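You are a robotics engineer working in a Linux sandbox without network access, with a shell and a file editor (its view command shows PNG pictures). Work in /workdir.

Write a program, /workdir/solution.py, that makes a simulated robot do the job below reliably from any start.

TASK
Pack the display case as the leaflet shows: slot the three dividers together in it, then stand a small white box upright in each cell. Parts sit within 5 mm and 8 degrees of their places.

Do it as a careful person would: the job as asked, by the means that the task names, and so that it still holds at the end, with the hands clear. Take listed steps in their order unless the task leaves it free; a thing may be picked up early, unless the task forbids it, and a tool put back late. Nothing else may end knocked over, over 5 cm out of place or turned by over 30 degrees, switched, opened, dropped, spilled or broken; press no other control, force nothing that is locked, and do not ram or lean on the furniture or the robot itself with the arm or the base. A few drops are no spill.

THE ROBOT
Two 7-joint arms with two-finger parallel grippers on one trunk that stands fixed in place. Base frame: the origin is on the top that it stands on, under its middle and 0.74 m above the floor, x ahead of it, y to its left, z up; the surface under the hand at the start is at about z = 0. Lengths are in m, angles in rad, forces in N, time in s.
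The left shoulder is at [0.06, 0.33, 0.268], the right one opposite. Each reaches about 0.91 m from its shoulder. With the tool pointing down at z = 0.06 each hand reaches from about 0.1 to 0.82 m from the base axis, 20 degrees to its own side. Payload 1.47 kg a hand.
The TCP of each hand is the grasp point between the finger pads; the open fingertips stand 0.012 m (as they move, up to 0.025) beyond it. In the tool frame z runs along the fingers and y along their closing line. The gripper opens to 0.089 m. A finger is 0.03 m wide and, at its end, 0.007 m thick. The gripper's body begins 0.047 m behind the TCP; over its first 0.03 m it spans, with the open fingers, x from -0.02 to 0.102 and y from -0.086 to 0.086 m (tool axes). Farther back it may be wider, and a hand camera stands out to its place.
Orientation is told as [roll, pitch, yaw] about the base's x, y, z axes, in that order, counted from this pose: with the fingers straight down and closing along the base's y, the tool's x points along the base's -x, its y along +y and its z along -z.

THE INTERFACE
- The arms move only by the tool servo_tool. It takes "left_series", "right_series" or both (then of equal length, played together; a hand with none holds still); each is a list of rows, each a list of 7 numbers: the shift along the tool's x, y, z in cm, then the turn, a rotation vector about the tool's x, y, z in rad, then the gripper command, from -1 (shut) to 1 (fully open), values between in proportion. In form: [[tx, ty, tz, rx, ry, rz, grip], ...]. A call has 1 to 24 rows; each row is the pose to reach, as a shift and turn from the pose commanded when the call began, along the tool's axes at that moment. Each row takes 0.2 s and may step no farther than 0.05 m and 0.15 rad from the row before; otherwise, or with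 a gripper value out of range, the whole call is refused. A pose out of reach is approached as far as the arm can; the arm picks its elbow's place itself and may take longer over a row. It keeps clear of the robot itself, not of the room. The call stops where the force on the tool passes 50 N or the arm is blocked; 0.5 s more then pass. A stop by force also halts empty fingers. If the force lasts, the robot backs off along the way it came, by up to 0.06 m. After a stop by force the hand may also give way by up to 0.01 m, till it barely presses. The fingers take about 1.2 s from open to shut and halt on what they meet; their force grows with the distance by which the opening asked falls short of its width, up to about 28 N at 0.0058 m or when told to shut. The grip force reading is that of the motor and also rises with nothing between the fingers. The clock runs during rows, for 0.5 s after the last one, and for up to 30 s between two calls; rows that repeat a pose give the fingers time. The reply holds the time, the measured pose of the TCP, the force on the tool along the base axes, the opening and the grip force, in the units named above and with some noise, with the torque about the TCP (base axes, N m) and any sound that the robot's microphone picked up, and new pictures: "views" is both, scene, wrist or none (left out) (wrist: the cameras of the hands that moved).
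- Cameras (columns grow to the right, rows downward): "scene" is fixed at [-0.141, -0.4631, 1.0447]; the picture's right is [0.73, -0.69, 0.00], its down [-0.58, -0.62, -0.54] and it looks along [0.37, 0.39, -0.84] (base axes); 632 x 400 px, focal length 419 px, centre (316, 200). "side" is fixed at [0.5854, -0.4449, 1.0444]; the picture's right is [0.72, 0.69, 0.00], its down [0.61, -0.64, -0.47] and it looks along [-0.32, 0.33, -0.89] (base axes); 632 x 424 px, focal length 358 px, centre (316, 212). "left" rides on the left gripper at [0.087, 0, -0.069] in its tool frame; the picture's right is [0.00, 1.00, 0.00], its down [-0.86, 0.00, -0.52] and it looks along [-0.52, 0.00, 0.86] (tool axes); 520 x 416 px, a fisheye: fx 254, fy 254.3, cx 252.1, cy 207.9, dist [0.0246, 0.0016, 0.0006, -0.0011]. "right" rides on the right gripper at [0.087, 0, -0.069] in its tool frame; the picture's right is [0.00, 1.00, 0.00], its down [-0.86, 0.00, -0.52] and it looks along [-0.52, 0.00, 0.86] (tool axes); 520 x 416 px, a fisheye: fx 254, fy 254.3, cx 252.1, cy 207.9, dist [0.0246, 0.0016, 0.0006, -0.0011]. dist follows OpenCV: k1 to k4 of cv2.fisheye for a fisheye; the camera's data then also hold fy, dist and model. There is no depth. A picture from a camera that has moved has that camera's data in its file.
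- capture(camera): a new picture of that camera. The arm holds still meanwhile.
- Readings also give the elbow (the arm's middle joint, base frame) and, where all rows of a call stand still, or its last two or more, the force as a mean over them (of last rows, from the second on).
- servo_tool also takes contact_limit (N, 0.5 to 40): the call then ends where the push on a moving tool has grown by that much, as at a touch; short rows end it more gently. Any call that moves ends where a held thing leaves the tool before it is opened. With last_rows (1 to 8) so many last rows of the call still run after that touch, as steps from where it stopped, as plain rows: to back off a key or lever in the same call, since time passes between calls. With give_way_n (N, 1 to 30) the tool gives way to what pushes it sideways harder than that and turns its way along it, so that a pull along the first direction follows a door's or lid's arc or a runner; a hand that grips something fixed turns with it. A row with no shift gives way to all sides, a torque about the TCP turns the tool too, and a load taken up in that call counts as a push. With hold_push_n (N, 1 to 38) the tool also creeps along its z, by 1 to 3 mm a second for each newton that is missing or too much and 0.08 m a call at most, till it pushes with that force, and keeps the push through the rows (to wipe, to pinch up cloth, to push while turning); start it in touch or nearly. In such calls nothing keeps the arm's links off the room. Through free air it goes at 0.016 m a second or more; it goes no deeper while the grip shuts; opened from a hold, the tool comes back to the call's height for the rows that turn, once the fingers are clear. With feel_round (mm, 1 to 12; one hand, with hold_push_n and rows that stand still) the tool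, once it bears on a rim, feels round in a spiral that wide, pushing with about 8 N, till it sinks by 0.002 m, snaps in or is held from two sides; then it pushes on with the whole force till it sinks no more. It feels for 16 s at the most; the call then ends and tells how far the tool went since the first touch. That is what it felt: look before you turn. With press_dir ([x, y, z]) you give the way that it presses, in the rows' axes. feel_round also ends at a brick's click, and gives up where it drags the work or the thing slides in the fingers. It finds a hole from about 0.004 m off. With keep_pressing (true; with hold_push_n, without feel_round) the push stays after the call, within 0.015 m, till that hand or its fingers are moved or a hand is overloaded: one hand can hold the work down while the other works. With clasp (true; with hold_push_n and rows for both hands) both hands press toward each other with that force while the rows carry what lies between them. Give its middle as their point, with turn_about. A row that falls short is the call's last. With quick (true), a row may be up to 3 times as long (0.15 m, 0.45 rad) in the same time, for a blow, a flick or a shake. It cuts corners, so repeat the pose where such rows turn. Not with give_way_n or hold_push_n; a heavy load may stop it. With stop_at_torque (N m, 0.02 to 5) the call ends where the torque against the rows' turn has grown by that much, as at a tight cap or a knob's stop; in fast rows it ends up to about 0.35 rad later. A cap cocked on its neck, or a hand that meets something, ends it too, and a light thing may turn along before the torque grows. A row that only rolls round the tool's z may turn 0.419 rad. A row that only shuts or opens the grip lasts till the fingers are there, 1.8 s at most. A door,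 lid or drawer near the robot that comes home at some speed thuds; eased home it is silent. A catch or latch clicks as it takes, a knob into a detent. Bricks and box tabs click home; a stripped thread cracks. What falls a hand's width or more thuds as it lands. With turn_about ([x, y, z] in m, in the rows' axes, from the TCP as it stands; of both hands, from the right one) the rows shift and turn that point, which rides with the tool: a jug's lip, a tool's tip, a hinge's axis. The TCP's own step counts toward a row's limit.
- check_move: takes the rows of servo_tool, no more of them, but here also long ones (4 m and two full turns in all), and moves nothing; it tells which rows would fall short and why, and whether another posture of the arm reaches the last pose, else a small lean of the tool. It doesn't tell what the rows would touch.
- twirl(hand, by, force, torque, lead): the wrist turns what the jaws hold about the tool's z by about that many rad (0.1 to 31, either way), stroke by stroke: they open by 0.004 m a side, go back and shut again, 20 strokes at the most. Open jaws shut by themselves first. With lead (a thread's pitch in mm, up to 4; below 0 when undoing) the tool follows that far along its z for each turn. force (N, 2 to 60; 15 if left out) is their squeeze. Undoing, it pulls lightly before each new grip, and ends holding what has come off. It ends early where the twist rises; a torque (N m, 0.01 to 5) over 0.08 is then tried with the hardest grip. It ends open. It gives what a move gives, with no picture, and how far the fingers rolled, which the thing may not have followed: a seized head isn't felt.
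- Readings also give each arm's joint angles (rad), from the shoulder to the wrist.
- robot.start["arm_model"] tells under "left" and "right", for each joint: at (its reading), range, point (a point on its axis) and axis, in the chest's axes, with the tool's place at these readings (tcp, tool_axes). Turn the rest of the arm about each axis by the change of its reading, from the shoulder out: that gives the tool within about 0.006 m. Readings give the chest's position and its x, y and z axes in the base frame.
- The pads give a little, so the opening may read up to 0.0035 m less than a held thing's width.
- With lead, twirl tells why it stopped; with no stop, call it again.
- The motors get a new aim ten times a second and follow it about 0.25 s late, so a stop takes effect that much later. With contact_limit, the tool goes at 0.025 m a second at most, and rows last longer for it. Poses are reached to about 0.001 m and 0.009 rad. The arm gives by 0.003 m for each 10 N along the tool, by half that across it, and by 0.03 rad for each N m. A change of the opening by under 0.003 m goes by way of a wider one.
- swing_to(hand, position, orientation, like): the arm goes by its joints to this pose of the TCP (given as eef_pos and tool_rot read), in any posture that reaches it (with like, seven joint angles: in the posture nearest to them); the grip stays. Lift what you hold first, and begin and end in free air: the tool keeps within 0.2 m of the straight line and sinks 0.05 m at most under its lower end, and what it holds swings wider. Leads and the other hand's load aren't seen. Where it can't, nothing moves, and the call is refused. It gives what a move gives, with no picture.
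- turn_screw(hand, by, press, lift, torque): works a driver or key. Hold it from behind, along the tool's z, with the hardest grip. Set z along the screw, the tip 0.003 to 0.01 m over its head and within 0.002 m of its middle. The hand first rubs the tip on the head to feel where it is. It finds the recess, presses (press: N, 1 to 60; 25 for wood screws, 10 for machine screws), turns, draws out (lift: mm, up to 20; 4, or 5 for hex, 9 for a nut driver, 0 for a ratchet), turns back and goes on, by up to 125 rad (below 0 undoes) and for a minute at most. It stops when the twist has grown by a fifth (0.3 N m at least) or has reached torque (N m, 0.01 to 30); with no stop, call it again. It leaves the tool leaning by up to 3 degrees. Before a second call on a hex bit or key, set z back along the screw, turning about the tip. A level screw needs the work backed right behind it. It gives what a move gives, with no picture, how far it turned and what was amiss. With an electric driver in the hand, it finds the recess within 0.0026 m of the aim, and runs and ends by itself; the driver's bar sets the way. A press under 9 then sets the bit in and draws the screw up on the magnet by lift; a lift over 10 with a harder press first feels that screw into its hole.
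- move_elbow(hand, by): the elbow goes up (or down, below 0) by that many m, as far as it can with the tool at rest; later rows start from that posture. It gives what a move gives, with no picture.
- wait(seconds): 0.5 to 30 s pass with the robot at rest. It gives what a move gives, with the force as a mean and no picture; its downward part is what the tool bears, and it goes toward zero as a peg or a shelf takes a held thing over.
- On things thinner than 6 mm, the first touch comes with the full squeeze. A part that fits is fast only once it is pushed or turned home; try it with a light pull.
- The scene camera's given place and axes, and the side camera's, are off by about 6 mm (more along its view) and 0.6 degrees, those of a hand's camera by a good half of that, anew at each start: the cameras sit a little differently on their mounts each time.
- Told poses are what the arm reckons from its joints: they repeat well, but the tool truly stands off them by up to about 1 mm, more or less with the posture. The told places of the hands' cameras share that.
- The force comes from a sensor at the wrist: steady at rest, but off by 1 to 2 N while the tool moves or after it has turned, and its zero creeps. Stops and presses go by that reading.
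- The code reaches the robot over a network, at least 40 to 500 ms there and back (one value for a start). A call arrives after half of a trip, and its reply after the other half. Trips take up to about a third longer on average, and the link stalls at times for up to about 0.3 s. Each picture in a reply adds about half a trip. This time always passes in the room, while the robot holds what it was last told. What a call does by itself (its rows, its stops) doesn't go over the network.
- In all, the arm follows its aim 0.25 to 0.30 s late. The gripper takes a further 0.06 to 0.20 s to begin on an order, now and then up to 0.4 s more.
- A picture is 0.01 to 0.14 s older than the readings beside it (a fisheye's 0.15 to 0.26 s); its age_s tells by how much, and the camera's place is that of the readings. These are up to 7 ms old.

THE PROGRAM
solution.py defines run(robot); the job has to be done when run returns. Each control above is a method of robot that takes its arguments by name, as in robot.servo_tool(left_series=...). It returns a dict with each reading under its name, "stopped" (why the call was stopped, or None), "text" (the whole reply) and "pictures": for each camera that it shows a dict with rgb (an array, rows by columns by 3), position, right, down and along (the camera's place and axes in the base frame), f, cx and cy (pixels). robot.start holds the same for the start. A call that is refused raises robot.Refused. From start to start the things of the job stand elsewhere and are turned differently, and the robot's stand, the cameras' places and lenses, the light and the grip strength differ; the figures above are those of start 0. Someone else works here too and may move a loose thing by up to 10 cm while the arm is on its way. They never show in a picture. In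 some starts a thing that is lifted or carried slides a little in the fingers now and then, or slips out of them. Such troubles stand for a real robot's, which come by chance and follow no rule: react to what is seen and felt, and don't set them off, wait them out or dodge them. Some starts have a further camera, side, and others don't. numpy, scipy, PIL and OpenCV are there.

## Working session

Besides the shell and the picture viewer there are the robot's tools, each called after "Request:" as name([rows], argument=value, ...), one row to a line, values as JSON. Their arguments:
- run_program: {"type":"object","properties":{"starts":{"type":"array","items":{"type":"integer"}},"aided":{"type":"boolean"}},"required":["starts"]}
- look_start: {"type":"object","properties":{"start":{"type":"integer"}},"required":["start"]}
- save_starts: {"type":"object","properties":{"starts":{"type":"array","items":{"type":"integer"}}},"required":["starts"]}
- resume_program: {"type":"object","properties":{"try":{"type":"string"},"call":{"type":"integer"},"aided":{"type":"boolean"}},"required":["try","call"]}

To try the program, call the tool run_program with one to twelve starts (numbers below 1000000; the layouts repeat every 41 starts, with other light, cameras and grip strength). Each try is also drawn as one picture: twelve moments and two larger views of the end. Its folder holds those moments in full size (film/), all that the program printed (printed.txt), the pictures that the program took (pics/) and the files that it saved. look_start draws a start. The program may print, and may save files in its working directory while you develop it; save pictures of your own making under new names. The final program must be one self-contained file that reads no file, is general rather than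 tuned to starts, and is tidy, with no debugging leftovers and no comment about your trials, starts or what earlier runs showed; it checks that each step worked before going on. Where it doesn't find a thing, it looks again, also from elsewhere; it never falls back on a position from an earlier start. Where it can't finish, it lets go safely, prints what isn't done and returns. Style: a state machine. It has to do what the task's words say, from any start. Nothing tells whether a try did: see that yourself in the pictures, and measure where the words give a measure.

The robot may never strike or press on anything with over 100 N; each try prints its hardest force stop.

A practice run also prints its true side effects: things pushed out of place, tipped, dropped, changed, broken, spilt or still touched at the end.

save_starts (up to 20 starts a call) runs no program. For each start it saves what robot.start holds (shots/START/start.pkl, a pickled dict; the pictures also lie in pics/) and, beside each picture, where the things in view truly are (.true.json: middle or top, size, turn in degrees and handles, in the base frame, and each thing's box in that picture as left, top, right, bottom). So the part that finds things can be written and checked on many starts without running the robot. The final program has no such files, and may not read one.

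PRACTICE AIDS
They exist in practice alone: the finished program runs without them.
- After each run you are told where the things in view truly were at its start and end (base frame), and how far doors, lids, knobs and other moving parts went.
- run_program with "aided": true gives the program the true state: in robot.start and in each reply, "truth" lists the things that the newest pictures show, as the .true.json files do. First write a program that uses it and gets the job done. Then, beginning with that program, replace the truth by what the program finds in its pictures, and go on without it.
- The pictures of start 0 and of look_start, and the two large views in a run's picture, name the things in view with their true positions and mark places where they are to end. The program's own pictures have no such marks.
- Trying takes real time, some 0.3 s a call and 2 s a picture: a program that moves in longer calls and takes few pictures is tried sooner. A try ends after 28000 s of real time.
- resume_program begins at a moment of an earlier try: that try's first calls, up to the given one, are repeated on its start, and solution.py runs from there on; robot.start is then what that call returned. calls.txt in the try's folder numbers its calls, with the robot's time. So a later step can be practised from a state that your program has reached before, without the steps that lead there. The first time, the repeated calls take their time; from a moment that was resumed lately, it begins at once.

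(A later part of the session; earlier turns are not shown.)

```bash
cd /workdir/dev; mkdir -p bak9; cp p1_geometry.py p2_arm.py p3_plan.py p3b_rescue.py p4_vision.py p4b_fallen.py p5_job.py bak9/; cat p4b_fallen.py
```

```text
# ------------------------------------------------------------------------------ parts in any pose
# Trial poses are rated by how much they explain of what the known things leave unexplained
# in the views, and are then improved by small random changes.

SLANTS = 8                  # classes of direction for the edges in a picture
BLURS = (7, 3, 1)           # pixels, from the rough search to the fine one
COLOUR_WEIGHTS = (1, 0.6, 0.3)
BAND = (0.017, 0.040)       # the heights of the pink band on a box's two faces


def edge_maps(rgb):
    """For each slant, how clearly (0 to 1) each pixel lies on the crest of an edge with that slant."""
    shade = cv2.GaussianBlur(np.log(rgb + 12), (0, 0), 1.1)
    gradients = (cv2.Sobel(shade, -1, 1, 0) + 1j * cv2.Sobel(shade, -1, 0, 1)) / 8
    gradient = np.sqrt(np.mean(gradients ** 2, axis=-1))
    size, angle = np.abs(gradient), np.angle(gradient)
    rows, columns = np.indices(size.shape, np.float32)
    beside = [cv2.remap(size, columns + s * np.cos(angle), rows + s * np.sin(angle), cv2.INTER_LINEAR) for s in (-1, 1)]
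    crest = ramp(size, 0.008, 0.03) * (size >= np.maximum(*beside))
    return [crest * ramp(np.abs(wrap(angle - np.pi * (k / SLANTS + 0.5), np.pi)), 0.55, 0.25) for k in range(SLANTS)]


class Evidence:
    """What a view shows of a part's colour, and of edges, that the known solids do not account for."""

    def __init__(self, view, kind, solids, case):
        self.view, rays = view, view.rays()
        solids = solids + [Thing("arm", frame(ball[:3]), size=(1.8 * ball[3],) * 3) for ball in view.robot_balls]
        self.depth, owners, sketch = self.draw(rays, view.eye, solids)
        x, y, _ = np.moveaxis(view.eye + rays * self.depth[..., None], -1, 0)
        beyond = (x < BENCH_FRONT) | (x > case.middle[0] + BOARD_BEHIND_CASE) | (np.abs(y - case.middle[1]) > BENCH_BESIDE_CASE)
        shown = cv2.erode((view.clear > 1.5).astype(np.float32), np.ones((7, 7)))
        self.depth = self.depth * shown
        rgb = view.blurred(1).rgb
        if kind == "box":
            fits = ramp(rgb[..., 2] / rgb[..., 0], 1.17, 1.05) * (1 - brownness(rgb)) * ramp(rgb[..., 0], 35, 55)
            alike = [solid.kind not in (*CARDS, "lining") for solid in solids]
        else:
            fits = brownness(rgb)
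            alike = [solid.kind in (*CARDS, "lining", "leaflet") for solid in solids]
        explained = cv2.dilate(np.float32(np.array([*alike, False])[owners] | beyond), np.ones((5, 5)))
        gain = (fits * (1 - 0.85 * explained) - 1.2 * (1 - fits)) * shown
        edges = [seen * shown * (1 - cv2.dilate(known, np.ones((7, 7))))
                 for seen, known in zip(edge_maps(view.rgb), edge_maps(sketch))]
        near_colour = cv2.dilate(fits, np.ones((7, 7)))
        self.gains = [cv2.GaussianBlur(gain, (0, 0), blur / 2) for blur in BLURS]
        self.edges = [np.float16([np.minimum(cv2.GaussianBlur(edge * near_colour, (0, 0), blur) * 2.5 * blur, 1)
                                  for edge in edges]) for blur in BLURS]

    @staticmethod
    def draw(rays, eye, solids):
        """Along each ray: the distance to the first solid, its number, and a colour for its face."""
        depth = eye[2] / np.maximum(-rays[..., 2], 0.01)
        owners, sketch = np.full(depth.shape, -1), np.zeros(rays.shape, np.float32)
        palettes = np.exp(np.random.default_rng(0).uniform(3, 7, (len(solids), 3, 3)))
        for number, solid in enumerate(solids):
            way = solid.middle - eye
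            near = np.nonzero(rays @ way > np.sqrt(max(way @ way - solid.half @ solid.half, 0)))
            distances, faces = solid.entry(eye, rays[near])
            first = distances < depth[near]
            pixels = tuple(index[first] for index in near)
            depth[pixels], owners[pixels], sketch[pixels] = distances[first], number, palettes[number, faces[first]]
        return depth, owners, sketch

    def cells(self, points):
        """The pixels that show the points, as places, rows and columns, and whether the points are in sight."""
        pixels = self.view.pixels(points)
        columns, rows = np.moveaxis(np.clip(pixels + 0.5, 0, np.array(self.depth.shape[::-1]) - 1).astype(int), -1, 0)
        seen = np.sum((points - self.view.eye) ** 2, axis=-1) < (self.depth[rows, columns] + 0.004) ** 2
        return pixels, rows, columns, seen & (rows > 0)

    def rate(self, shape, poses, level):
        """How well the part's bulk and its edges agree with the view, for each of the poses."""
        axes, middles = poses[:, :3, :3], poses[:, None, :3, 3]
        bulk, tails, heads = (points @ np.swapaxes(axes, 1, 2) + middles for points in (shape.bulk, shape.tails, shape.heads))
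        eyes = (self.view.eye - middles) @ axes
        _, rows, columns, seen = self.cells(bulk)
        colour = (self.gains[level][rows, columns] * seen).mean(axis=1) * (0.15 + np.abs(unit(eyes[:, 0])) @ shape.areas)
        pixels, rows, columns, seen = self.cells(tails)
        way = self.view.pixels(heads) - pixels
        slants = np.rint(np.arctan2(way[..., 1], way[..., 0]) * SLANTS / np.pi).astype(int) % SLANTS
        seen &= ((eyes - shape.tails) * shape.sides).max(axis=-1) > 0
        return COLOUR_WEIGHTS[level] * colour + 1.5 * (self.edges[level][slants, rows, columns] * seen).mean(axis=1, dtype=float)


class Shape:
    """Points in a part's bulk, and short pieces of its edges with the sides from which they show."""

    def __init__(self, kind, spacing):
        x, y, z = self.half = np.array(SIZES[kind]) / 2 - (kind == "box") * BOX_ROUNDING / 2
        self.areas = np.array([y * z, x * z, x * y]) / (x * z)
        counts = np.ceil(self.half / spacing * 1.4).astype(int)
        self.bulk = lattice(*[(np.arange(count) + 0.5) / count * 2 - 1 for count in counts]) * self.half
        if kind == "box":
            corners = lattice((-x, x), (-y, y), (-z, z))
            lines = [(a, b) for a, b in itertools.combinations(corners, 2) if np.sum(a != b) == 1]
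        else:
            low = x if kind == "long divider" else x - TAB
            lines = [(-x, z, x, z), (-low, -z, low, -z)]
            lines += [line for s in (-1, 1) for line in ((s * x, z, s * x, 0), (s * low, 0, s * low, -z))]
            lines += 2 * ([(0, 0, 0, -z)] if kind == "long divider" else [(s, 0, s, z) for s in (-ROW_PITCH / 2, ROW_PITCH / 2)])
            lines = [((a, side, b), (c, side, d)) for a, b, c, d in lines for side in (-y, y)]
        marks = [mark for start, end in lines for mark in marks_along(None, start, end, spacing)]
        self.tails = np.array([mark.middle for mark in marks])
        self.heads = self.tails + 0.002 * np.array([mark.along for mark in marks])
        self.sides = np.sign(self.tails) * np.isclose(np.abs(self.tails), self.half) * (1 if kind == "box" else (0, 1, 0))


class Finder:
    """Finds one part of a kind, however it lies, in a few views."""

    def __init__(self, kind, views, solids, case):
        self.kind, self.solids, self.random = kind, solids, np.random.default_rng(len(views))
        self.evidence = [Evidence(view, kind, solids, case) for view in views]
        self.shapes = [Shape(kind, spacing) for spacing in (0.04, 0.028, 0.012)]

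    def rate(self, poses, level):
        return np.concatenate([np.mean([each.rate(self.shapes[level], chunk, level) for each in self.evidence], axis=0)
                               for chunk in np.array_split(poses, 1 + len(poses) // 2000)])

    def guesses(self, count):
        """Poses at rest round the spots where the views agree on something unexplained."""
        spots = lattice(np.arange(-0.05, 0.75, 0.02), np.arange(-0.9, 0.9, 0.02), np.arange(0.005, 0.17, 0.02))
        votes = np.zeros(len(spots))
        for each in self.evidence:
            _, rows, columns, seen = each.cells(spots)
            votes += seen * (np.maximum(each.gains[0][rows, columns], -0.5) + each.edges[0][:, rows, columns].max(axis=0))
        spots = self.random.choice(spots[np.argsort(-votes)[:250]], count)
        turns = Rotation.from_quat(self.random.normal(size=(count, 4))).as_euler("ZXY")
        flat = self.random.random(count) < 0.25
        turns[flat, 1:] = np.round(turns[flat, 1:] / (np.pi / 2)) * np.pi / 2
        poses = frames(spots, Rotation.from_euler("ZXY", turns).as_rotvec())
        half = self.shapes[0].half
        poses = poses @ frames(self.random.uniform(-0.6, 0.6, (count, 3)) * half, np.zeros((count, 3)))
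        lowest = np.abs(poses[:, 2, :3]) @ half
        poses[:, 2, 3] = np.clip(poses[:, 2, 3], lowest, lowest + 0.12)
        return poses

    def climb(self, poses, level, keep, rounds, tries):
        """Improves the `keep` best of the poses by slides along, and turns about, the part's edges."""
        half, scores = self.shapes[0].half, self.rate(poses, level)
        best = np.argsort(-scores)[:keep]
        poses, scores = poses[best], scores[best]
        count = len(poses) * tries
        for stride in np.geomspace(0.004, 0.0008, rounds) * BLURS[level]:
            moves = self.random.normal(0, stride, (count, 6)) * (self.random.random((count, 6)) < 0.35)
            pivots = self.random.integers(-1, 2, (count, 3)) * half
            changes = frames(pivots + moves[:, :3], moves[:, 3:] / (0.07, 0.12, 0.12)) @ frames(-pivots, 0 * pivots)
            trials = np.repeat(poses, tries, axis=0) @ changes
            results = self.rate(trials, level)
            winners = results.reshape(-1, tries).argmax(axis=1) + tries * np.arange(len(poses))
            better = results[winners] > scores
            poses[better], scores[better] = trials[winners[better]], results[winners[better]]
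        return poses[np.argsort(-scores)]

    def either_way(self, poses):
        return np.concatenate([poses, poses @ frame(rotvec=(np.pi, 0, 0))])

    def search(self):
        """The best pose anywhere in the views, and its rating."""
        poses = self.climb(self.guesses(24000), 0, 600, 8, 6)
        pose, rating = self.refine(self.climb(poses, 0, 160, 14, 8))
        return pose, rating - 0.15 * (not self.may_rest(pose))

    def may_rest(self, pose):
        """Whether the part would be borne all round its middle at `pose`, and cut through nothing but dividers."""
        half = self.shapes[0].half
        local = lattice(*[np.linspace(-size, size, 2 + int(size / 0.003)) for size in half])
        points = carry(pose, local)
        gaps = np.min([points[:, 2]] + [solid.distance(points) for solid in self.solids], axis=0)
        ways = unit(lattice((-3, -1, 1, 3), (-3, -1, 1, 3), [0]))
        reach = ((points[gaps < 0.008] - pose[:3, 3]) @ ways.T).max(axis=0, initial=-1)

        def in_core(places, sizes):
            return np.all(np.abs(places) < np.maximum(sizes - 0.008, 0.003), axis=1)

        core = points[in_core(local, half)]
        return reach.min() > -0.02 and not any(in_core(carry(inverse(solid.pose), core), solid.half).any()
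                                               for solid in self.solids if solid.kind in ("wall", "box"))

    def refine(self, poses):
        """The best pose near the given ones, and its rating."""
        poses = self.climb(self.either_way(poses), 1, 100, 16, 10)
        return self.polish(self.climb(self.either_way(poses), 2, 6, 16, 16))

    def polish(self, poses):
        pose = self.climb(poses, 2, 1, 12, 60)[0]
        if self.kind == "box":
            pose = max((pose @ quarter_turn(count) for count in range(4)), key=self.band)
        return pose, self.rate(pose[None], 2)[0]

    def band(self, pose):
        """How much pinker a box at `pose` is where its band would be than lower down; in doubt it stands upright."""
        total = 0.6 * pose[2, 2]
        for each, side in itertools.product(self.evidence, (-1, 1)):
            points = lattice(np.linspace(-0.045, 0.045, 10), [side * SIZES["box"][1] / 2], np.linspace(*BAND, 4))
            points = carry(pose, [points, points * (1, 1, -1)])
            upper, lower = pinkness(each.view.sample(points)[0])
            facing = max(0, side * unit(each.view.eye - points[0].mean(axis=0)) @ pose[:3, 1])
            total += facing * np.sum(np.clip(upper - lower, -0.15, 0.15) * each.cells(points)[3].all(axis=0))
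        return total
```

```bash
cd /workdir/dev; sed -n 1,440p p5_job.py
```

```text
# ------------------------------------------------------------------------------ the job

SURVEYS = ([(angle, 0.36, 0.42, 0.3) for angle in (1.1, 0.45, -0.2, -0.85)],
           [(angle, 0.27, 0.44, 0.1) for angle in (1.5, 0.7, -0.1, -0.9)],
           [(angle, 0.42, 0.46, 0.5) for angle in (0.9, 0.4, -0.1, -0.6)])
# Turn of the hand, its lean, the camera's distance, and the point of the case that it looks at.
CALIBRATION_VIEWS = ((-1.9, 0, 0.20, (0, 0)), (-0.9, 0.4, 0.25, (0.04, 0)), (0, 0, 0.19, (-0.04, 0)),
                     (0.9, -0.15, 0.30, (0, 0)), (1.9, 0.15, 0.21, (0, 0)))
ROUND_VIEWS = ((-1.5, -0.2), (0, 0.75), (1.5, -0.2), (0, -0.2), (-0.9, 0.65), (0.9, 0.65), (0, 0.3), (-1.5, 0.1),
               (1.5, 0.1), (0, 1.0))
CAMERA_SPREADS = np.array([0.003, 0.003, 0.005, 0.007, 0.007, 0.007, 0.003])
LOOKOUT_HEIGHT = 0.23   # clear of a box that has landed on top of the dividers
SHOWING_HEIGHT = 0.30
TOUCH = 4               # N
INSERTION_FORCE = 7     # N
STROKE_FORCE = 8        # N
LEAST_RATING = 0.3      # of a part that is seen from near by
MOST_MISSES = 8
MOST_RESCUES = 16      # till the next part is packed
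MOST_SETBACKS = 30
MOST_STEPS = 500


@dataclass(eq=False)
class Place:
    """Where a part belongs; `pose` is in the frame of the case, whose y points away from the robot."""
    name: str
    kind: str
    pose: np.ndarray
    part: Thing = None


def packing_order():
    def place(name, kind, x=0.0, y=0.0, yaw=0.0):
        return Place(name, kind, upright((x, y, CARD + (SIZES[kind][2] - SIZES["case"][2]) / 2), yaw))

    rows = {"far": ROW_PITCH, "near": -ROW_PITCH, "middle": 0}
    columns = {"left": -COLUMN_PITCH / 2, "right": COLUMN_PITCH / 2}
    return ([place("the short divider", "short divider", yaw=np.pi / 2)]
            + [place(f"the {row} long divider", "long divider", y=rows[row] / 2) for row in ("far", "near")]
            + [place(f"the {row} {column} box", "box", columns[column], rows[row]) for row in rows for column in columns])


def sits_at(part, pose, proud):
    """Whether the part is at `pose`, either end first, or up to `proud` above it."""
    offset = inverse(pose) @ part.pose
    askew = max(tilt_of(offset), abs(wrap(yaw_of(offset), np.pi)))
    return np.linalg.norm(offset[:2, 3]) < 0.007 and -0.004 < offset[2, 3] < proud and askew < 0.1


class Aiming:
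    """Learns from where a part is stopped how far the aim at its place is off."""

    def __init__(self, place, goal):
        """`goal` is the part's pose in the frame of the case."""
        self.errors = lattice(np.arange(-18, 19), np.arange(-12, 13)) * 0.0005
        self.odds = (1 + np.sum((self.errors / (0.003, 0.002)) ** 2, axis=1)) ** -2
        # How far short it stops if it is too far toward its +x, +y, -x or -y, and if it is off in two of these ways.
        if place.kind == "box":
            beyond = carry(goal, np.r_[np.eye(3)[:2], -np.eye(3)[:2]] * (COLUMN_PITCH, ROW_PITCH, 0))
            outside = (np.abs(beyond) > np.array(SIZES["case"]) / 2).any(axis=1)
            self.ledges, self.corner = np.where(outside, 0.077, 0.088), 0.077
        elif place.kind == "long divider":
            self.ledges, self.corner = np.tile((0.077, 0.044), 2), 0.088
        else:
            self.ledges, self.corner = np.tile((0.045, 0.033), 2), 0.077

    def shortfalls(self, aim):
        off = self.errors + aim
        too_far = np.c_[off, -off] > 0.0012
        return np.maximum((too_far * self.ledges).max(axis=1), (too_far.sum(axis=1) > 1) * self.corner)

    def best(self):
        return max(self.errors, key=lambda aim: self.odds[self.shortfalls(aim) == 0].sum())

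    def learn(self, aim, shortfall):
        expected = self.shortfalls(aim)
        self.odds *= np.where(expected == 0, 0.002, 0.1 + np.exp(-((expected - shortfall) / 0.008) ** 2))


class Job:
    """The state machine. Each state is a method that does one step, checks it and returns the next state."""

    def __init__(self, robot):
        readings = dict(robot.start)
        self.robot = robot
        self.arms = [Arm(robot, name, readings) for name in ("right", "left")]
        self.arms[1].other, self.arms[0].other = self.arms
        self.bench = Bench(self.arms)
        self.places = packing_order()
        self.views = []
        self.surveys = self.setbacks = self.misses = self.rescues = 0
        self.calibrated = False
        self.barred = set()     # ways to take or bring a part that have failed since the last one was packed
        self.put_off = set()    # fallen parts that wait till there is more room round them
        self.doubted = set()    # places and fallen parts that were checked a second time
        self.place = self.part = self.transfer = self.aiming = self.remedy = None

    def run(self):
        state = self.raise_hands
        for _ in range(MOST_STEPS):
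            try:
                state = state()
            except (Setback, self.robot.Refused) as setback:
                print(f"Setback: {setback}")
                self.setbacks += 1
                state = self.recover
            if state == self.finish or self.setbacks > MOST_SETBACKS or self.rescues > MOST_RESCUES:
                break
        self.finish()

    # states: getting to know the bench

    def raise_hands(self):
        for arm in self.arms:
            arm.move(at_height(arm.aim, max(SWING_HEIGHT + 0.01, arm.aim[2, 3])))
        for arm in sorted(self.arms, key=lambda arm: -abs(arm.pose[1, 3])):
            arm.swing(arm.parking)
        return self.survey

    def survey(self):
        self.views = []
        for arm in (self.arm, self.arm.other):
            self.use(arm)
            arm.asked_opening = FULL_OPENING
            for viewpoint in SURVEYS[self.surveys % len(SURVEYS)]:
                if self.travel(arm, arm.outward(*viewpoint)):
                    self.views.append(arm.look())
        self.surveys += 1
        return self.find_parts if self.calibrated else self.find_case

    def find_case(self):
        self.bench.things = [thing for _, thing in find("case", self.views, [], 1)]
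        self.bench.things += [thing for _, thing in find("leaflet", self.views, self.bench.things, 1, 0.65)]
        if len(self.bench.things) < 2 and self.surveys < len(SURVEYS):
            return self.survey
        return self.calibrate_cameras if self.bench.case else self.finish

    def calibrate_cameras(self):
        for arm in (self.arm, self.arm.other):
            self.use(arm)
            self.views += self.look_at_case(arm)
            views = [view for view in self.views if view.arm is arm]
            if not views or calibrate(views, self.bench.case, self.bench.things, CAMERA_SPREADS) < 80:
                raise Setback(f"the {arm.name} camera does not show the rim of the case well enough")
        self.calibrated = True
        return self.find_parts

    def find_parts(self):
        things = self.bench.things
        if not self.bench.stand:
            for _, self.bench.stand in find("stand", self.views, things, 1, 0.45):
                things += [Thing(kind, self.bench.stand.pose @ frame((0, y, 0))) for kind, y in STAND_SLOTS]
        for kind in PARTS:
            if kind in self.missing and (self.bench.stand or kind == "box"):
                things += [thing for _, thing in find(kind, self.views, things, self.missing.count(kind))]
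        return self.find_fallen if self.missing and self.part else self.take_stock

    def take_stock(self):
        return self.survey if self.missing and self.surveys < len(SURVEYS) else self.choose

    # states: fetching a part

    def choose(self):
        """Picks the part and the grasp for the next place, so that the later places can be served as well."""
        places = [place for place in self.places if not place.part]
        if not places:
            return self.inspect
        self.place = places[0]
        loose = self.bench.all(self.place.kind, packed=False)
        if not loose:
            return self.survey if self.surveys < len(SURVEYS) else self.finish
        parts = [part for part in loose if not part.astray]
        self.transfer = parts and self.best_transfer(parts, places)
        for self.part in loose:
            if self.part.astray and not (self.transfer and self.part in self.put_off):
                return self.examine
        if not self.transfer:
            self.barred.clear()
            raise Setback(f"no arm can bring {self.place.name}")
        self.part = self.transfer.part
        return self.approach

    def approach(self):
        transfer, part = self.transfer, self.part
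        self.use(transfer.arm)
        self.barred.add(transfer.key)
        self.arm.asked_opening = approach_opening(part)
        if not self.travel(self.arm, lifted(part, part.pose) @ transfer.grasp):
            return self.choose
        self.spot_part(0.012)
        return self.grip if self.rehearse() else self.choose

    def grip(self):
        arm, part, grasp = self.arm, self.part, self.transfer.grasp
        arm.move(shifted(part.pose @ grasp, 0.05 * UP))
        self.spot_part(0.005 if part.kind == "box" else 0.008)
        if not arm.move(shifted(part.pose @ grasp, 0.04 * UP), part.pose @ grasp, step=0.005, contact_limit=5):
            raise Setback(f"the fingers did not get down round the {part.kind}")
        arm.settle(part.pose @ grasp)
        arm.set_opening(0)
        view = arm.look()
        arm.hold = Hold(part, inverse(upright(part.middle, yaw_of(view.tool @ inverse(grasp)))) @ view.tool)
        self.check_grip()
        arm.hold.watch(view)
        self.barred.discard(self.transfer.key)
        return self.lift

    def lift(self):
        self.raise_part()
        self.check_hold()
        return self.bring

    def bring(self):
        if not self.travel(self.arm, lifted(self.part, self.transfer.goal) @ self.arm.hold.grasp):
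            self.check_grip()
            self.barred |= {self.arm, self.transfer.key}
            raise Setback(f"the {self.arm.name} arm finds no way to carry the {self.part.kind}")
        self.aiming, self.misses = Aiming(self.place, inverse(self.bench.case.pose) @ self.transfer.goal), 0
        return self.align if self.transfer.packs else self.set_down

    def set_down(self):
        """Stands the held box on the bench, for another grasp."""
        self.check_grip()
        self.let_go(self.arm)
        self.part.pose = self.transfer.goal
        return self.examine if self.part.astray else self.choose

    # states: packing it

    def align(self):
        """Holds the part level just above its place."""
        self.check_hold()
        self.arm.move(self.hovering(self.transfer.goal) @ self.arm.hold.grasp, step=0.015)
        self.check_hold()
        return self.insert

    def insert(self):
        """Lowers the part gently; where it meets something, it is lifted again for a better aim."""
        arm, aim = self.arm, self.aiming.best()
        goal = self.transfer.goal @ frame((*aim, 0))
        stages = [self.hovering(goal), shifted(goal, 0.094 * UP), shifted(goal, 0.05 * UP)]
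        if self.part.kind == "box" and self.misses:
            stages[1:2] = self.corner_first(goal)
        for stage in stages:
            if not arm.move(stage @ arm.hold.grasp, step=0.003, contact_limit=INSERTION_FORCE):
                break
            arm.settle(stage @ arm.hold.grasp)
        else:
            seat = goal @ arm.hold.grasp
            arm.move(shifted(seat, self.last_height(seat) * UP), step=0.003, contact_limit=INSERTION_FORCE)
        self.check_grip()
        if self.part.kind == "box" and self.part.middle[2] - goal[2, 3] < 0.05:
            return self.release
        self.check_hold()
        shortfall = self.part.middle[2] - goal[2, 3]
        if shortfall < min(self.aiming.ledges.min() - 0.009, 0.033):
            return self.release
        only_a_leaning_divider = self.part.kind == "box" and not self.misses and shortfall > 0.083
        if not only_a_leaning_divider:
            self.aiming.learn(aim, shortfall)
        self.misses += 1
        arm.move(at_height(arm.aim, (self.hovering(goal) @ arm.hold.grasp)[2, 3]), step=0.01)
        may_hang_askew = self.part.kind != "box" and arm.hold.slide.any()
        if self.misses >= (3 if may_hang_askew else MOST_MISSES):
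            raise Setback(f"{self.place.name} does not go in")
        return self.insert

    def release(self):
        self.arm.set_opening(self.arm.opening + 0.011)
        self.arm.hold = None
        return self.press

    def press(self):
        """Pushes the part home with the shut fingers, and feels how high its top then stands."""
        part, excess = self.part, self.feel_top(finger=1)
        if excess < -0.003:
            excess = self.feel_top(finger=-1)
        if abs(excess) > 0.003:
            raise Setback(f"the top of {self.place.name} is {1000 * excess:.0f} mm off its height")
        part.pose, part.packed, part.astray, self.place.part = self.transfer.goal, True, False, part
        self.barred.clear()
        self.surveys = self.rescues = 0
        self.arm.withdraw()
        return self.choose

    def inspect(self):
        """Looks whether each box shows its striped top in its cell; one that does not is felt again."""
        self.arm.asked_opening = FULL_OPENING
        views = self.look_round(self.bench.case.middle + 0.08 * UP, 2, 0.22)
        for self.place in self.places:
            self.part = self.place.part
            if self.part.kind == "box" and self.place not in self.doubted:
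                if sum(mark.response is stripe for view in views for mark, _ in sight(view, self.part, 0.005, [])) < 6:
                    self.doubted.add(self.place)
                    self.part.packed, self.place.part = False, None
                    return self.revisit
        return self.finish

    def revisit(self):
        """Takes a hand over a part that seems to be in its place, to press it."""
        part = self.part
        ways = [(arm, grasp, cost) for arm in self.arms for grasp, cost in grasps(part, PICKING_OFFSETS)]
        self.transfer = self.bench.cheapest_transfer(part, self.goal_of(self.place), ways, self.barred)
        if self.transfer:
            self.use(self.transfer.arm)
            self.barred.add(self.transfer.key)
            if self.travel(self.arm, lifted(part, self.transfer.goal) @ self.transfer.grasp):
                return self.press
        raise Setback(f"no hand gets over {self.place.name}")

    # states: finding a lost part

    def recover(self):
        """Gets the hands clear. A part that is still held is measured anew, any other is looked for."""
        self.arm.come_to_rest()
        for arm in self.arms:
            if not arm.holds:
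                self.let_go(arm)
        if self.arm.holds:
            self.raise_part()
            return self.remeasure_case if self.misses == MOST_MISSES else self.regrasp
        if not self.calibrated:
            return self.survey
        return self.search if self.part in self.bench.things and not self.part.packed else self.take_stock

    def search(self):
        """Looks from high up at where the part was last known."""
        hand = self.arm.pose[:2, 3]
        back = (self.part.middle[:2] - hand) / 2
        target = np.r_[hand + unit(back) * min(np.linalg.norm(back), 0.12), 0.03]
        self.arm.asked_opening = FULL_OPENING
        self.bench.things.remove(self.part)
        self.views, self.surveys = self.look_round(target, 3, 0.40), 0
        return self.find_fallen

    def find_fallen(self):
        """Seeks a missing part, however it lies, in the latest views."""
        if self.part in self.bench.things or self.part.kind not in self.missing:
            self.part = Thing(self.missing[0], np.eye(4))
        found = [self.finder(self.part, pair).search() for pair in zip(self.views, self.views[1:])]
        pose, rating = max(found, key=lambda result: result[1], default=(None, 0))
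        if rating < LEAST_RATING / 2:
            return self.take_stock
        self.part.pose, self.part.astray = pose, True
        self.bench.things.append(self.part)
        return self.examine

    def examine(self):
        """Measures from near by how the part lies."""
        part, views = self.part, []
        for arm in sorted(self.arms, key=lambda arm: np.linalg.norm(arm.shoulder - part.middle) - 0.15 * (arm is self.arm)):
            if len(views) < 3:
                self.use(arm)
                arm.asked_opening = FULL_OPENING
                views += self.look_round(part.middle, *((6, 0.26) if part in self.doubted else (4, 0.30)))
        expected, rating = part.pose, 0
        if views:
            part.pose, rating = self.finder(part, views).search()
            if apart(expected, part.pose)[0] < 0.08 and self.remeasure_neighbours(views):
                part.pose, rating = self.finder(part, views).search()
        if rating < LEAST_RATING:
            self.bench.things.remove(part)
            return self.take_stock
        return self.judge if apart(expected, part.pose)[0] < 0.08 else self.examine

    def judge(self):
        """Tells a part that has landed in a place, or stands as it should, from one that has to be rescued."""
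        part, vacant = self.part, [place for place in self.places if not place.part]
        for self.place in vacant:
            if self.place.kind == part.kind and sits_at(part, self.goal_of(self.place), 0.02):
                return self.revisit
        self.place = vacant[0]
        stood = standing(part.kind, (*part.middle[:2], yaw_of(part.pose))).pose
        if sits_at(part, stood, 0.004) and self.bench.case.distance(part.middle) > 0:
            part.pose, part.astray = stood, False
        if self.missing and self.surveys < len(SURVEYS):
            return self.find_fallen
        return self.rescue if part.astray and part.kind == self.place.kind else self.choose

    # states: getting a fallen part back

    def rescue(self):
        """Takes the part as it lies if a hand can; else tips it up or drags it to where there is room."""
        part, plans = self.part, Rescue(self.bench, self.part)
        self.rescues += 1
        self.remedy = plans.seizure(part.pose, self.barred)
        if self.remedy:
            return self.seize
        in_the_way = self.bench.case.distance(carry(part.pose, part.skin()) * (1, 1, 0.1)).min() < 0
        if not in_the_way and part not in self.put_off:
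            self.put_off.add(part)
            if any(not other.astray for other in self.bench.all(part.kind, packed=False)):
                return self.choose
        self.remedy = (plans.tipping(part.pose, self.barred) or plans.drag(self.barred)
                       or plans.tipping(part.pose, self.barred, hands=1) or plans.drag(self.barred, anywhere=True))
        if self.remedy:
            return self.tip_up if isinstance(self.remedy, Tipping) else self.drag
        if not self.barred and part in self.doubted:
            print(f"No hand can get at the fallen {part.kind}.")
            return self.finish
        self.barred.clear()
        self.doubted.add(part)
        return self.examine

    def seize(self):
        way, part = self.remedy, self.part
        self.use(way.arm)
        self.barred.add(way.key)
        if not self.come_down(self.arm, part.pose @ way.reach, way.opening):
            return self.rescue
        if way.first:
            self.straddle(way.first)
        self.arm.set_opening(width_in(part, way.grasp) - 0.017)     # if they miss, the fingers catch nothing else
        deeper = (inverse(part.pose @ way.grasp) @ self.arm.pose)[2, 3]
        self.arm.hold = Hold(part, backed_off(way.grasp, -deeper))
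        return self.ease_up if way.skew > SPAN_ROLL else self.lift_out

    def ease_up(self):
        """A part that is pinched askew while it rests on something only turns into line as the fingers rise."""
        arm, before = self.arm, np.inf
        while not arm.holds and arm.hold.width < arm.opening < before - 0.0004:
            before = arm.opening
            arm.move(shifted(arm.aim, 0.018 * UP), step=0.003, contact_limit=15)
        return self.lift_out

    def lift_out(self):
        self.check_grip()
        self.use(self.arm)
        for rise in (0.025, 0.075):
            self.arm.move(shifted(self.arm.aim, rise * UP), step=0.005, contact_limit=15)
            self.check_grip()
        self.raise_part()
        return self.regrasp

    def tip_up(self):
        """Raises one end of a lying box; a box that only slides holds the fingers back instead of pushing them on."""
```

```bash
cd /workdir/dev; sed -n 440,850p p5_job.py
```

```text
        """Raises one end of a lying box; a box that only slides holds the fingers back instead of pushing them on."""
        way = self.remedy
        self.barred.add(way.key)
        back, _, up = self.stroke(way.arm, *way.stroke()) @ way.hinge[:3, :3]
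        if up < 2 or back > 0.15 * up:
            raise Setback("the box has not risen")
        self.part.pose = way.outcome(self.part.pose, RAISED)
        return self.push_upright if way.grasp is None else self.catch

    def catch(self):
        """The other hand takes the raised end, lightly as long as the first one presses on the box."""
        part, grasp, presser, self.arm = self.part, self.remedy.grasp, self.arm, self.arm.other
        if not self.come_down(self.arm, part.pose @ grasp, FULL_OPENING):
            raise Setback(f"the {self.arm.name} arm does not get to the raised box")
        self.arm.set_opening(width_in(part, grasp) - 0.001)
        presser.withdraw()
        self.arm.set_opening(0)
        self.arm.hold = Hold(part, grasp)
        return self.lift_out

    def push_upright(self):
        """With no second hand in reach: pushes the foot of the raised box under it."""
        self.arm.move(shifted(self.arm.aim, -FOLLOW_THROUGH * UP), step=0.004, contact_limit=STROKE_FORCE)
        self.arm.withdraw()
        return self.examine

    def drag(self):
        arm, start, end = self.remedy
        self.barred.add(spot_of(self.part.pose))
        self.stroke(arm, start, end)
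        arm.withdraw()
        self.part.pose = shifted(self.part.pose, (end - start)[:3, 3])
        return self.examine

    def regrasp(self):
        """Gets a known grasp: a divider is measured in the hand, a box stood down as upright as can be."""
        if self.part.kind != "box":
            return self.show
        self.use(self.arm)
        self.part.astray, grasp = True, self.arm.hold.grasp
        for turn in map(quarter_turn, (0, 1, -1, 2)):
            self.transfer = slant_of(turn @ grasp) < MOST_SLANT and self.relay(self.part, [(self.arm, grasp, 0)], turn)
            if self.transfer:
                return self.bring
        return self.lay_aside

    def show(self):
        """Holds the divider up to the other hand's camera, to measure how it sits in the fingers."""
        arm, part, hold = self.arm, self.part, self.arm.hold
        self.step_aside(arm.other)
        pose = tool_pose((0, 0, 0), 0.5 * arm.side) @ inverse(hold.grasp)
        self.present([shifted(pose, (x, 0.03 * arm.side, SHOWING_HEIGHT) - pose[:3, 3]) for x in (0.33, 0.27, 0.39)])
        arm.other.asked_opening = FULL_OPENING
        views = []
        for distance, turn in itertools.product((0.23, 0.28), (0.9, 0.05, 0.5)):
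            pose = view_pose(part.middle, -arm.side * (np.pi / 2 - turn), -0.85, distance)
            if len(views) < 2 and self.travel(arm.other, pose):
                views.append(arm.other.look())
        self.check_grip()
        if views:
            pose, rating = self.finder(part, views).refine(arm.pose @ hold.possible_poses())
            if rating > LEAST_RATING:
                hold.correct(inverse(arm.pose) @ pose)
        self.transfer = arm not in self.barred and suits_packing(part, hold.grasp) and self.onward(arm, hold.grasp)
        return self.level if self.transfer else self.hand_over

    def hand_over(self):
        """The other hand takes the divider by its top, or by an end if there is no room at the top."""
        giver, taker, part = self.arm, self.arm.other, self.part
        plans, given = Rescue(self.bench, part), giver.hold.grasp
        options = sorted(plans.takeovers(given), key=lambda option: option[1] + 10 * (not self.onward(taker, option[0])))
        for taken, _ in options:
            pose = plans.meeting(giver, given, taken)
            if pose is not None:
                break
        else:
            return self.lay_aside
        self.step_aside(taker)
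        self.present([pose])
        taker.asked_opening = approach_opening(part)
        waiting = backed_off(part.pose @ taken, STANDOFF)
        if not self.travel(taker, waiting):
            return self.lay_aside
        if taker.move(part.pose @ taken, step=0.004, contact_limit=TOUCH):
            taker.set_opening(0)
        if not taker.grips(width_in(part, taken)):
            taker.set_opening(approach_opening(part))
            taker.move(waiting, step=0.01)
            raise Setback(f"the {taker.name} hand did not get hold of the {part.kind}")
        self.arm, taker.hold, giver.hold = taker, Hold(part, taken), None
        self.barred -= {giver, taker}
        giver.set_opening(giver.opening + 0.016)
        giver.move(backed_off(giver.aim, STANDOFF), step=0.008)
        self.check_grip()
        return self.show

    def level(self):
        """Turns the divider upright and takes note of its pattern, as after an ordinary grip."""
        self.use(self.arm)
        self.check_grip()
        self.present([upright(self.part.middle, yaw_of(self.part.pose))])
        self.arm.hold.watch(self.arm.look())
        return self.bring

    def lay_aside(self):
        """Puts down a part that cannot be passed on, to take it in another way."""
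        self.put_down()
        return self.search

    def remeasure_case(self):
        """The free hand looks whether the case has moved."""
        self.misses = 0
        self.step_aside(self.arm)
        self.check_grip()
        self.arm.other.asked_opening = FULL_OPENING
        views, case = self.look_at_case(self.arm.other), self.bench.case
        hiders = [thing for thing in self.bench.things if thing is not case]
        trials = [copy.copy(case), *(thing for _, thing in find("case", views, [], 1, 0.2))]
        if views:
            change = max(trials, key=lambda trial: calibrate(views, trial, hiders, 0 * CAMERA_SPREADS)).pose @ inverse(case.pose)
            for thing in self.bench.packing:
                thing.pose = change @ thing.pose
        return self.regrasp

    def finish(self):
        """The last state: lets go, clears the hands away and tells what is not done."""
        try:
            if self.arm.holds:
                self.put_down()
            for arm in self.arms:
                self.let_go(arm)
            for arm in self.arms:
                self.park(arm)
        except (Setback, self.robot.Refused) as setback:
            print(f"Setback: {setback}")
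        undone = [place.name for place in self.places if not place.part]
        print("Not in place: " + ", ".join(undone) + "." if undone else "The case is packed.")

    # moves

    def use(self, arm):
        """One arm works; the other waits behind the bench's edge."""
        self.park(arm.other)
        self.arm = arm

    def park(self, arm):
        if arm.parked:
            return
        if arm.other.parked and not arm.may_swing(arm.aim):
            self.travel(arm, arm.gate_to(arm.aim))
        if not arm.may_swing(arm.aim):
            self.step_aside(arm)
        tangled = not arm.may_swing(arm.aim)
        if tangled and not arm.hold and arm.aim[2, 3] > SHOWING_HEIGHT - 0.03:
            self.step_aside(arm.other)
            arm.swing(arm.aside)
        if not self.travel(arm, arm.parking):
            raise Setback(f"the {arm.name} arm cannot get out of the way")

    def step_aside(self, arm):
        if not arm.parked:
            self.travel(arm, arm.aside)

    def travel(self, arm, end):
        """Takes the hand, with what it holds, to `end` by a clear way; tells whether it got there."""
        if not np.isfinite(arm.strain(end)):
            return False
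        if not arm.hold and arm.may_swing(arm.aim) and arm.may_swing(end) and arm.swing(end):
            return True
        if arm.parked:
            arm.swing(arm.gate_to(end) if arm.other.parked else arm.aside)
        path = next(filter(arm.can_follow, self.routes(arm, arm.aim, end, arm.hold)), None)
        if path is None or not arm.move(*path, step=0.048):
            return False
        if not arm.hold and arm.other.parked and np.abs(arm.elbow_up(end) - arm.joints).max() > 0.35:
            arm.swing(end)
        return True

    def routes(self, arm, start, end, hold):
        """A few clear paths for the hand with what it holds."""
        if hold:
            routes = self.bench.routes(arm, start, end, hold.width, load_balls(hold.part, hold.grasp), [hold.part])
        else:
            routes = self.bench.routes(arm, start, end, max(arm.opening, arm.asked_opening))
        return itertools.islice(routes, 10)

    def rehearse(self):
        """Asks the robot whether it can make the whole transfer, before anything is touched."""
        part, grasp, goal = self.part, self.transfer.grasp, self.transfer.goal
        high = lifted(part, part.pose) @ grasp
        return any(self.arm.can_follow([part.pose @ grasp, high, *path, goal @ grasp])
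                   for path in self.routes(self.arm, high, lifted(part, goal) @ grasp, Hold(part, grasp)))

    def come_down(self, arm, pose, opening):
        """Feels the way down to `pose`; tells whether the arm has a way there at all."""
        high, *lower = way_in(pose)
        arm.asked_opening = opening
        if not (self.travel(arm, high) and arm.can_follow(lower)):
            return False
        arm.set_opening(opening)
        if not arm.move(*lower, step=0.004, contact_limit=TOUCH):
            raise Setback(f"the {arm.name} hand met something on its way to the {self.part.kind}")
        arm.settle(pose)
        return True

    def stroke(self, arm, start, end):
        """Presses the shut fingers on the part and takes them from `start` to `end`; gives the force on them there."""
        self.use(arm)
        if not self.come_down(arm, shifted(start, 0.008 * UP), 0):
            raise Setback(f"the {arm.name} arm does not get to the {self.part.kind}")
        unloaded = arm.reading("force")
        if arm.move(shifted(start, -0.015 * UP), step=0.001, contact_limit=2):
            raise Setback(f"the {self.part.kind} is not under the fingers")
        end = at_height(end, arm.aim[2, 3])
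        arm.move(end, step=max(0.0015, apart(arm.aim, end)[0] / 23.5), hold_push_n=STROKE_FORCE)
        arm.aim = arm.pose
        return arm.reading("force") - unloaded

    def straddle(self, first):
        """Gets the open fingers round a flat divider, which barely fits: one nudges it, then the other comes down."""
        arm = self.arm
        arm.move(backed_off(arm.aim, -0.009), step=0.0008, contact_limit=2)
        arm.move(backed_off(arm.aim, 0.0006))
        arm.move(arm.aim @ frame((0, -first * 0.011, 0)), step=0.0015, contact_limit=TOUCH)
        unrolled = turned_about((0, first * FULL_OPENING / 2, fingertip(FULL_OPENING)), (-first * SPAN_ROLL, 0, 0))
        arm.move(backed_off(arm.aim @ unrolled, 0.003), step=0.004, contact_limit=TOUCH)
        arm.move(backed_off(arm.aim, -0.016), step=0.001, contact_limit=2)

    def raise_part(self):
        """Lifts the held part straight up to the height at which it is carried."""
        arm = self.arm
        arm.move(shifted(arm.aim, 0.03 * UP), step=0.012)
        self.check_grip()
        high = lifted(self.part, self.part.pose) @ arm.hold.grasp
        if high[2, 3] > arm.aim[2, 3]:
            arm.move(at_height(arm.aim, high[2, 3]))

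    def present(self, poses):
        """Takes the held part to the first of the poses that the arm gets to."""
        arrived = any(self.arm.holds and self.travel(self.arm, pose @ self.arm.hold.grasp) for pose in poses)
        self.check_grip()
        if not arrived:
            self.put_down()
            raise Setback(f"the {self.arm.name} arm cannot hold the {self.part.kind} up")

    def put_down(self):
        """Sets the held part down on a free spot, or else on what is below it."""
        arm = self.arm
        self.step_aside(arm.other)
        pose = arm.pose @ inverse(arm.hold.grasp)
        slant = inverse(upright(pose[:3, 3], yaw_of(pose))) @ pose
        for place, turn in itertools.product(self.bench.free_places(self.part)[:60:3], (np.eye(4), HALF_TURN)):
            if self.travel(arm, lifted(self.part, place @ turn @ slant) @ arm.hold.grasp):
                break
        self.part.pose = arm.pose @ inverse(arm.hold.grasp)
        self.let_go(arm)

    @staticmethod
    def let_go(arm):
        """Lowers what is in the fingers till it rests on something, opens them and draws the hand clear."""
        arm.set_opening(arm.asked_opening)
        if arm.opening > arm.asked_opening + 0.0012:
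            arm.move(at_height(arm.aim, 0), step=0.004, contact_limit=TOUCH)
            arm.set_opening(arm.opening + 0.012)
        arm.hold = None
        arm.withdraw()

    def look_round(self, target, count, distance):
        """Up to `count` views of `target` from different sides."""
        arm, views = self.arm, []
        for turn, lean in ROUND_VIEWS:
            if len(views) < count:
                views += self.look_from(arm, view_pose(target, arm.azimuth(target) + turn, lean, distance), LOOKOUT_HEIGHT)
        return views

    def look_at_case(self, arm):
        case, views = self.bench.case, []
        for turn, lean, distance, spot in CALIBRATION_VIEWS:
            target = carry(case.pose, (*spot, case.half[2]))
            views += self.look_from(arm, view_pose(target, arm.azimuth(target) + turn, lean, distance), HAND_FLOOR)
        return views

    def look_from(self, arm, pose, floor):
        return [arm.look()] if self.travel(arm, at_height(pose, max(pose[2, 3], floor))) else []

    # checks and measurements

    def check_grip(self):
        arm = self.arm
        if not arm.holds:
            raise Setback(f"the {self.part.kind} is not in the fingers, which stand {1000 * arm.opening:.0f} mm apart")
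        self.part.pose = arm.pose @ inverse(arm.hold.grasp)

    def check_hold(self):
        """Takes a picture and finds in it how the part sits in the fingers."""
        view = self.arm.look()
        if self.arm.holds and self.arm.hold.update(view) < 0.4:
            raise Setback(f"the {self.part.kind} has slid in the fingers")
        self.check_grip()

    def feel_top(self, finger):
        """Presses on the part in its place with one of the shut fingers; gives how much too high its top is."""
        arm, part, goal = self.arm, self.part, self.transfer.goal
        touch = goal @ frame((0, finger * FINGER_THICKNESS / 2, 0)) @ self.transfer.grasp
        tips = carry(touch, lattice((-FINGER_WIDTH / 2, FINGER_WIDTH / 2), [0], [fingertip(0)]))
        touch = shifted(touch, (goal[2, 3] + part.half[2] - tips[:, 2].min()) * UP)
        above = shifted(touch, (max(0, part.middle[2] - goal[2, 3]) + 0.008) * UP)
        arm.move(at_height(arm.aim, above[2, 3] + 0.004), step=0.01)
        arm.set_opening(0)
        if arm.opening < 0.001:
            arm.move(above, shifted(touch, -0.007 * UP), step=0.002, contact_limit=INSERTION_FORCE)
        return arm.pose[2, 3] - touch[2, 3]

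    def spot_part(self, reach):
        """Measures the waiting part from above."""
        part = copy.copy(self.part)
        marks = measure(part, self.arm.look(), reach, [thing for thing in self.bench.things if thing is not self.part])
        if len(marks) < 7 or (part.kind == "box" and not any(mark.along[1] for mark in marks)):
            raise Setback(f"the {part.kind} is not where it was")
        self.part.pose = part.pose

    def remeasure_neighbours(self, views):
        """Looks whether the part has pushed the stand or other loose parts as it fell, and tells if so."""
        skin, stand, pushed = carry(self.part.pose, self.part.skin()), self.bench.stand, False
        if stand and stand.distance(skin).min() < 0.07:
            score, plate = home_in("plate", place_of(stand), views, [], 0.007, 14)
            if score > max(0.6, likeness("plate", place_of(stand)[None], views, [])[0] + 0.25):
                stand.pose, pushed = at_height(plate.pose, stand.middle[2]), True
        for other in [thing for thing in self.bench.things if thing.kind in PARTS and not thing.packed]:
            if other is not self.part and other.distance(skin).min() < 0.07:
                finder = self.finder(other, views)
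                near, anywhere = finder.polish(other.pose[None]), finder.search()
                pose, rating = anywhere if anywhere[1] > max(near[1] + 0.15, LEAST_RATING) else near
                if rating < LEAST_RATING / 3:
                    self.bench.things.remove(other)
                    pushed = True
                elif not sits_at(other, pose, 0.004):
                    other.pose, other.astray, pushed = pose, True, True
        return pushed

    def finder(self, part, views):
        return Finder(part.kind, views, self.bench.solids([part]), self.bench.case)

    # plans

    @property
    def missing(self):
        """The kind of each part whose whereabouts are not known."""
        needed = [place.kind for place in self.places]
        return [kind for kind in PARTS for _ in range(needed.count(kind) - len(self.bench.all(kind)))]

    def goal_of(self, place):
        return self.bench.case.pose @ place.pose

    def onward(self, arm, grasp):
        """The transfer that takes the part to its place in this grasp, or None."""
        return self.bench.cheapest_transfer(self.part, self.goal_of(self.place), [(arm, grasp, 0)], ())

    def best_transfer(self, parts, places):
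        """A transfer for the first of the places; failing that, one that stands a box elsewhere."""
        pickups = {part: self.bench.pickups(part, part.pose) for part in parts}
        options = [[self.bench.cheapest_transfer(part, self.goal_of(place), pickups[part], self.barred) for part in parts]
                   for place in places[:len(parts)]]
        costs = np.array([[option.cost if option else 100 for option in row] for row in options], float)
        costs[0] *= 1.5
        relays = (self.relay(part, pickups[part], np.eye(4)) for part in parts if part.kind == "box" and pickups[part])
        return options[0][linear_sum_assignment(costs)[1][0]] or next(filter(None, relays), None)

    def relay(self, box, pickups, turn):
        """A transfer that stands the box, turned from upright by `turn`, where it can be fetched again."""
        bench, options = self.bench, []
        for rank, place in enumerate(bench.free_places(box)[:240:3]):
            transfer = len(options) < 4 and bench.cheapest_transfer(box, place @ turn, pickups, self.barred)
            sequel = transfer and self.sequel(box, place @ turn)
            if sequel:
                options.append((transfer.cost + sequel.cost + 0.05 * rank, transfer))
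        return min(options, key=first_of, default=(0, None))[1]

    def sequel(self, box, pose):
        """How a box that stands at `pose` gets to its place, or at least nearer to upright; or None."""
        quarter_turns = round(tilt_of(pose) / (np.pi / 2))
        if not quarter_turns:
            return self.bench.cheapest_transfer(box, self.goal_of(self.place), self.bench.pickups(box, pose), ())
        way = Rescue(self.bench, box).seizure(pose, ())
        return way if way and regrasps_after(box, way.grasp) < quarter_turns else None

    def hovering(self, goal):
        """The part's pose over `goal`, clear of all that is in the case."""
        top = max(thing.middle[2] + thing.half[2] for thing in self.bench.packing)
        return at_height(goal, max(top, 0.091) + 0.012 + self.part.half[2])

    def corner_first(self, goal):
        """Poses by which a box enters with the corner by the short divider, and so parts the long ones."""
        x, _, z = self.part.half
        inward = np.sign((self.bench.case.middle - goal[:3, 3]) @ goal[:3, 0])
        tipped = goal @ turned_about((inward * x, 0, 0.005 - z), (0, inward * 0.11, 0))
        return [shifted(tipped, 0.094 * UP), shifted(tipped, 0.080 * UP), shifted(goal, 0.080 * UP)]

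    def last_height(self, seat):
        """How far above `seat` the way down ends: the fingers do not fit in beside a packed box."""
        fingers = placed_balls(seat, hand_balls(2 * self.part.half[1]))
        beside = [box for box in self.bench.all("box", packed=True) if (box.distance(fingers[:, :3]) < fingers[:, 3]).any()]
        lowest = (fingers[:, 2] - fingers[:, 3]).min()
        return max([box.middle[2] + box.half[2] + 0.001 - lowest for box in beside], default=-0.004)


def run(robot):
    Job(robot).run()
```

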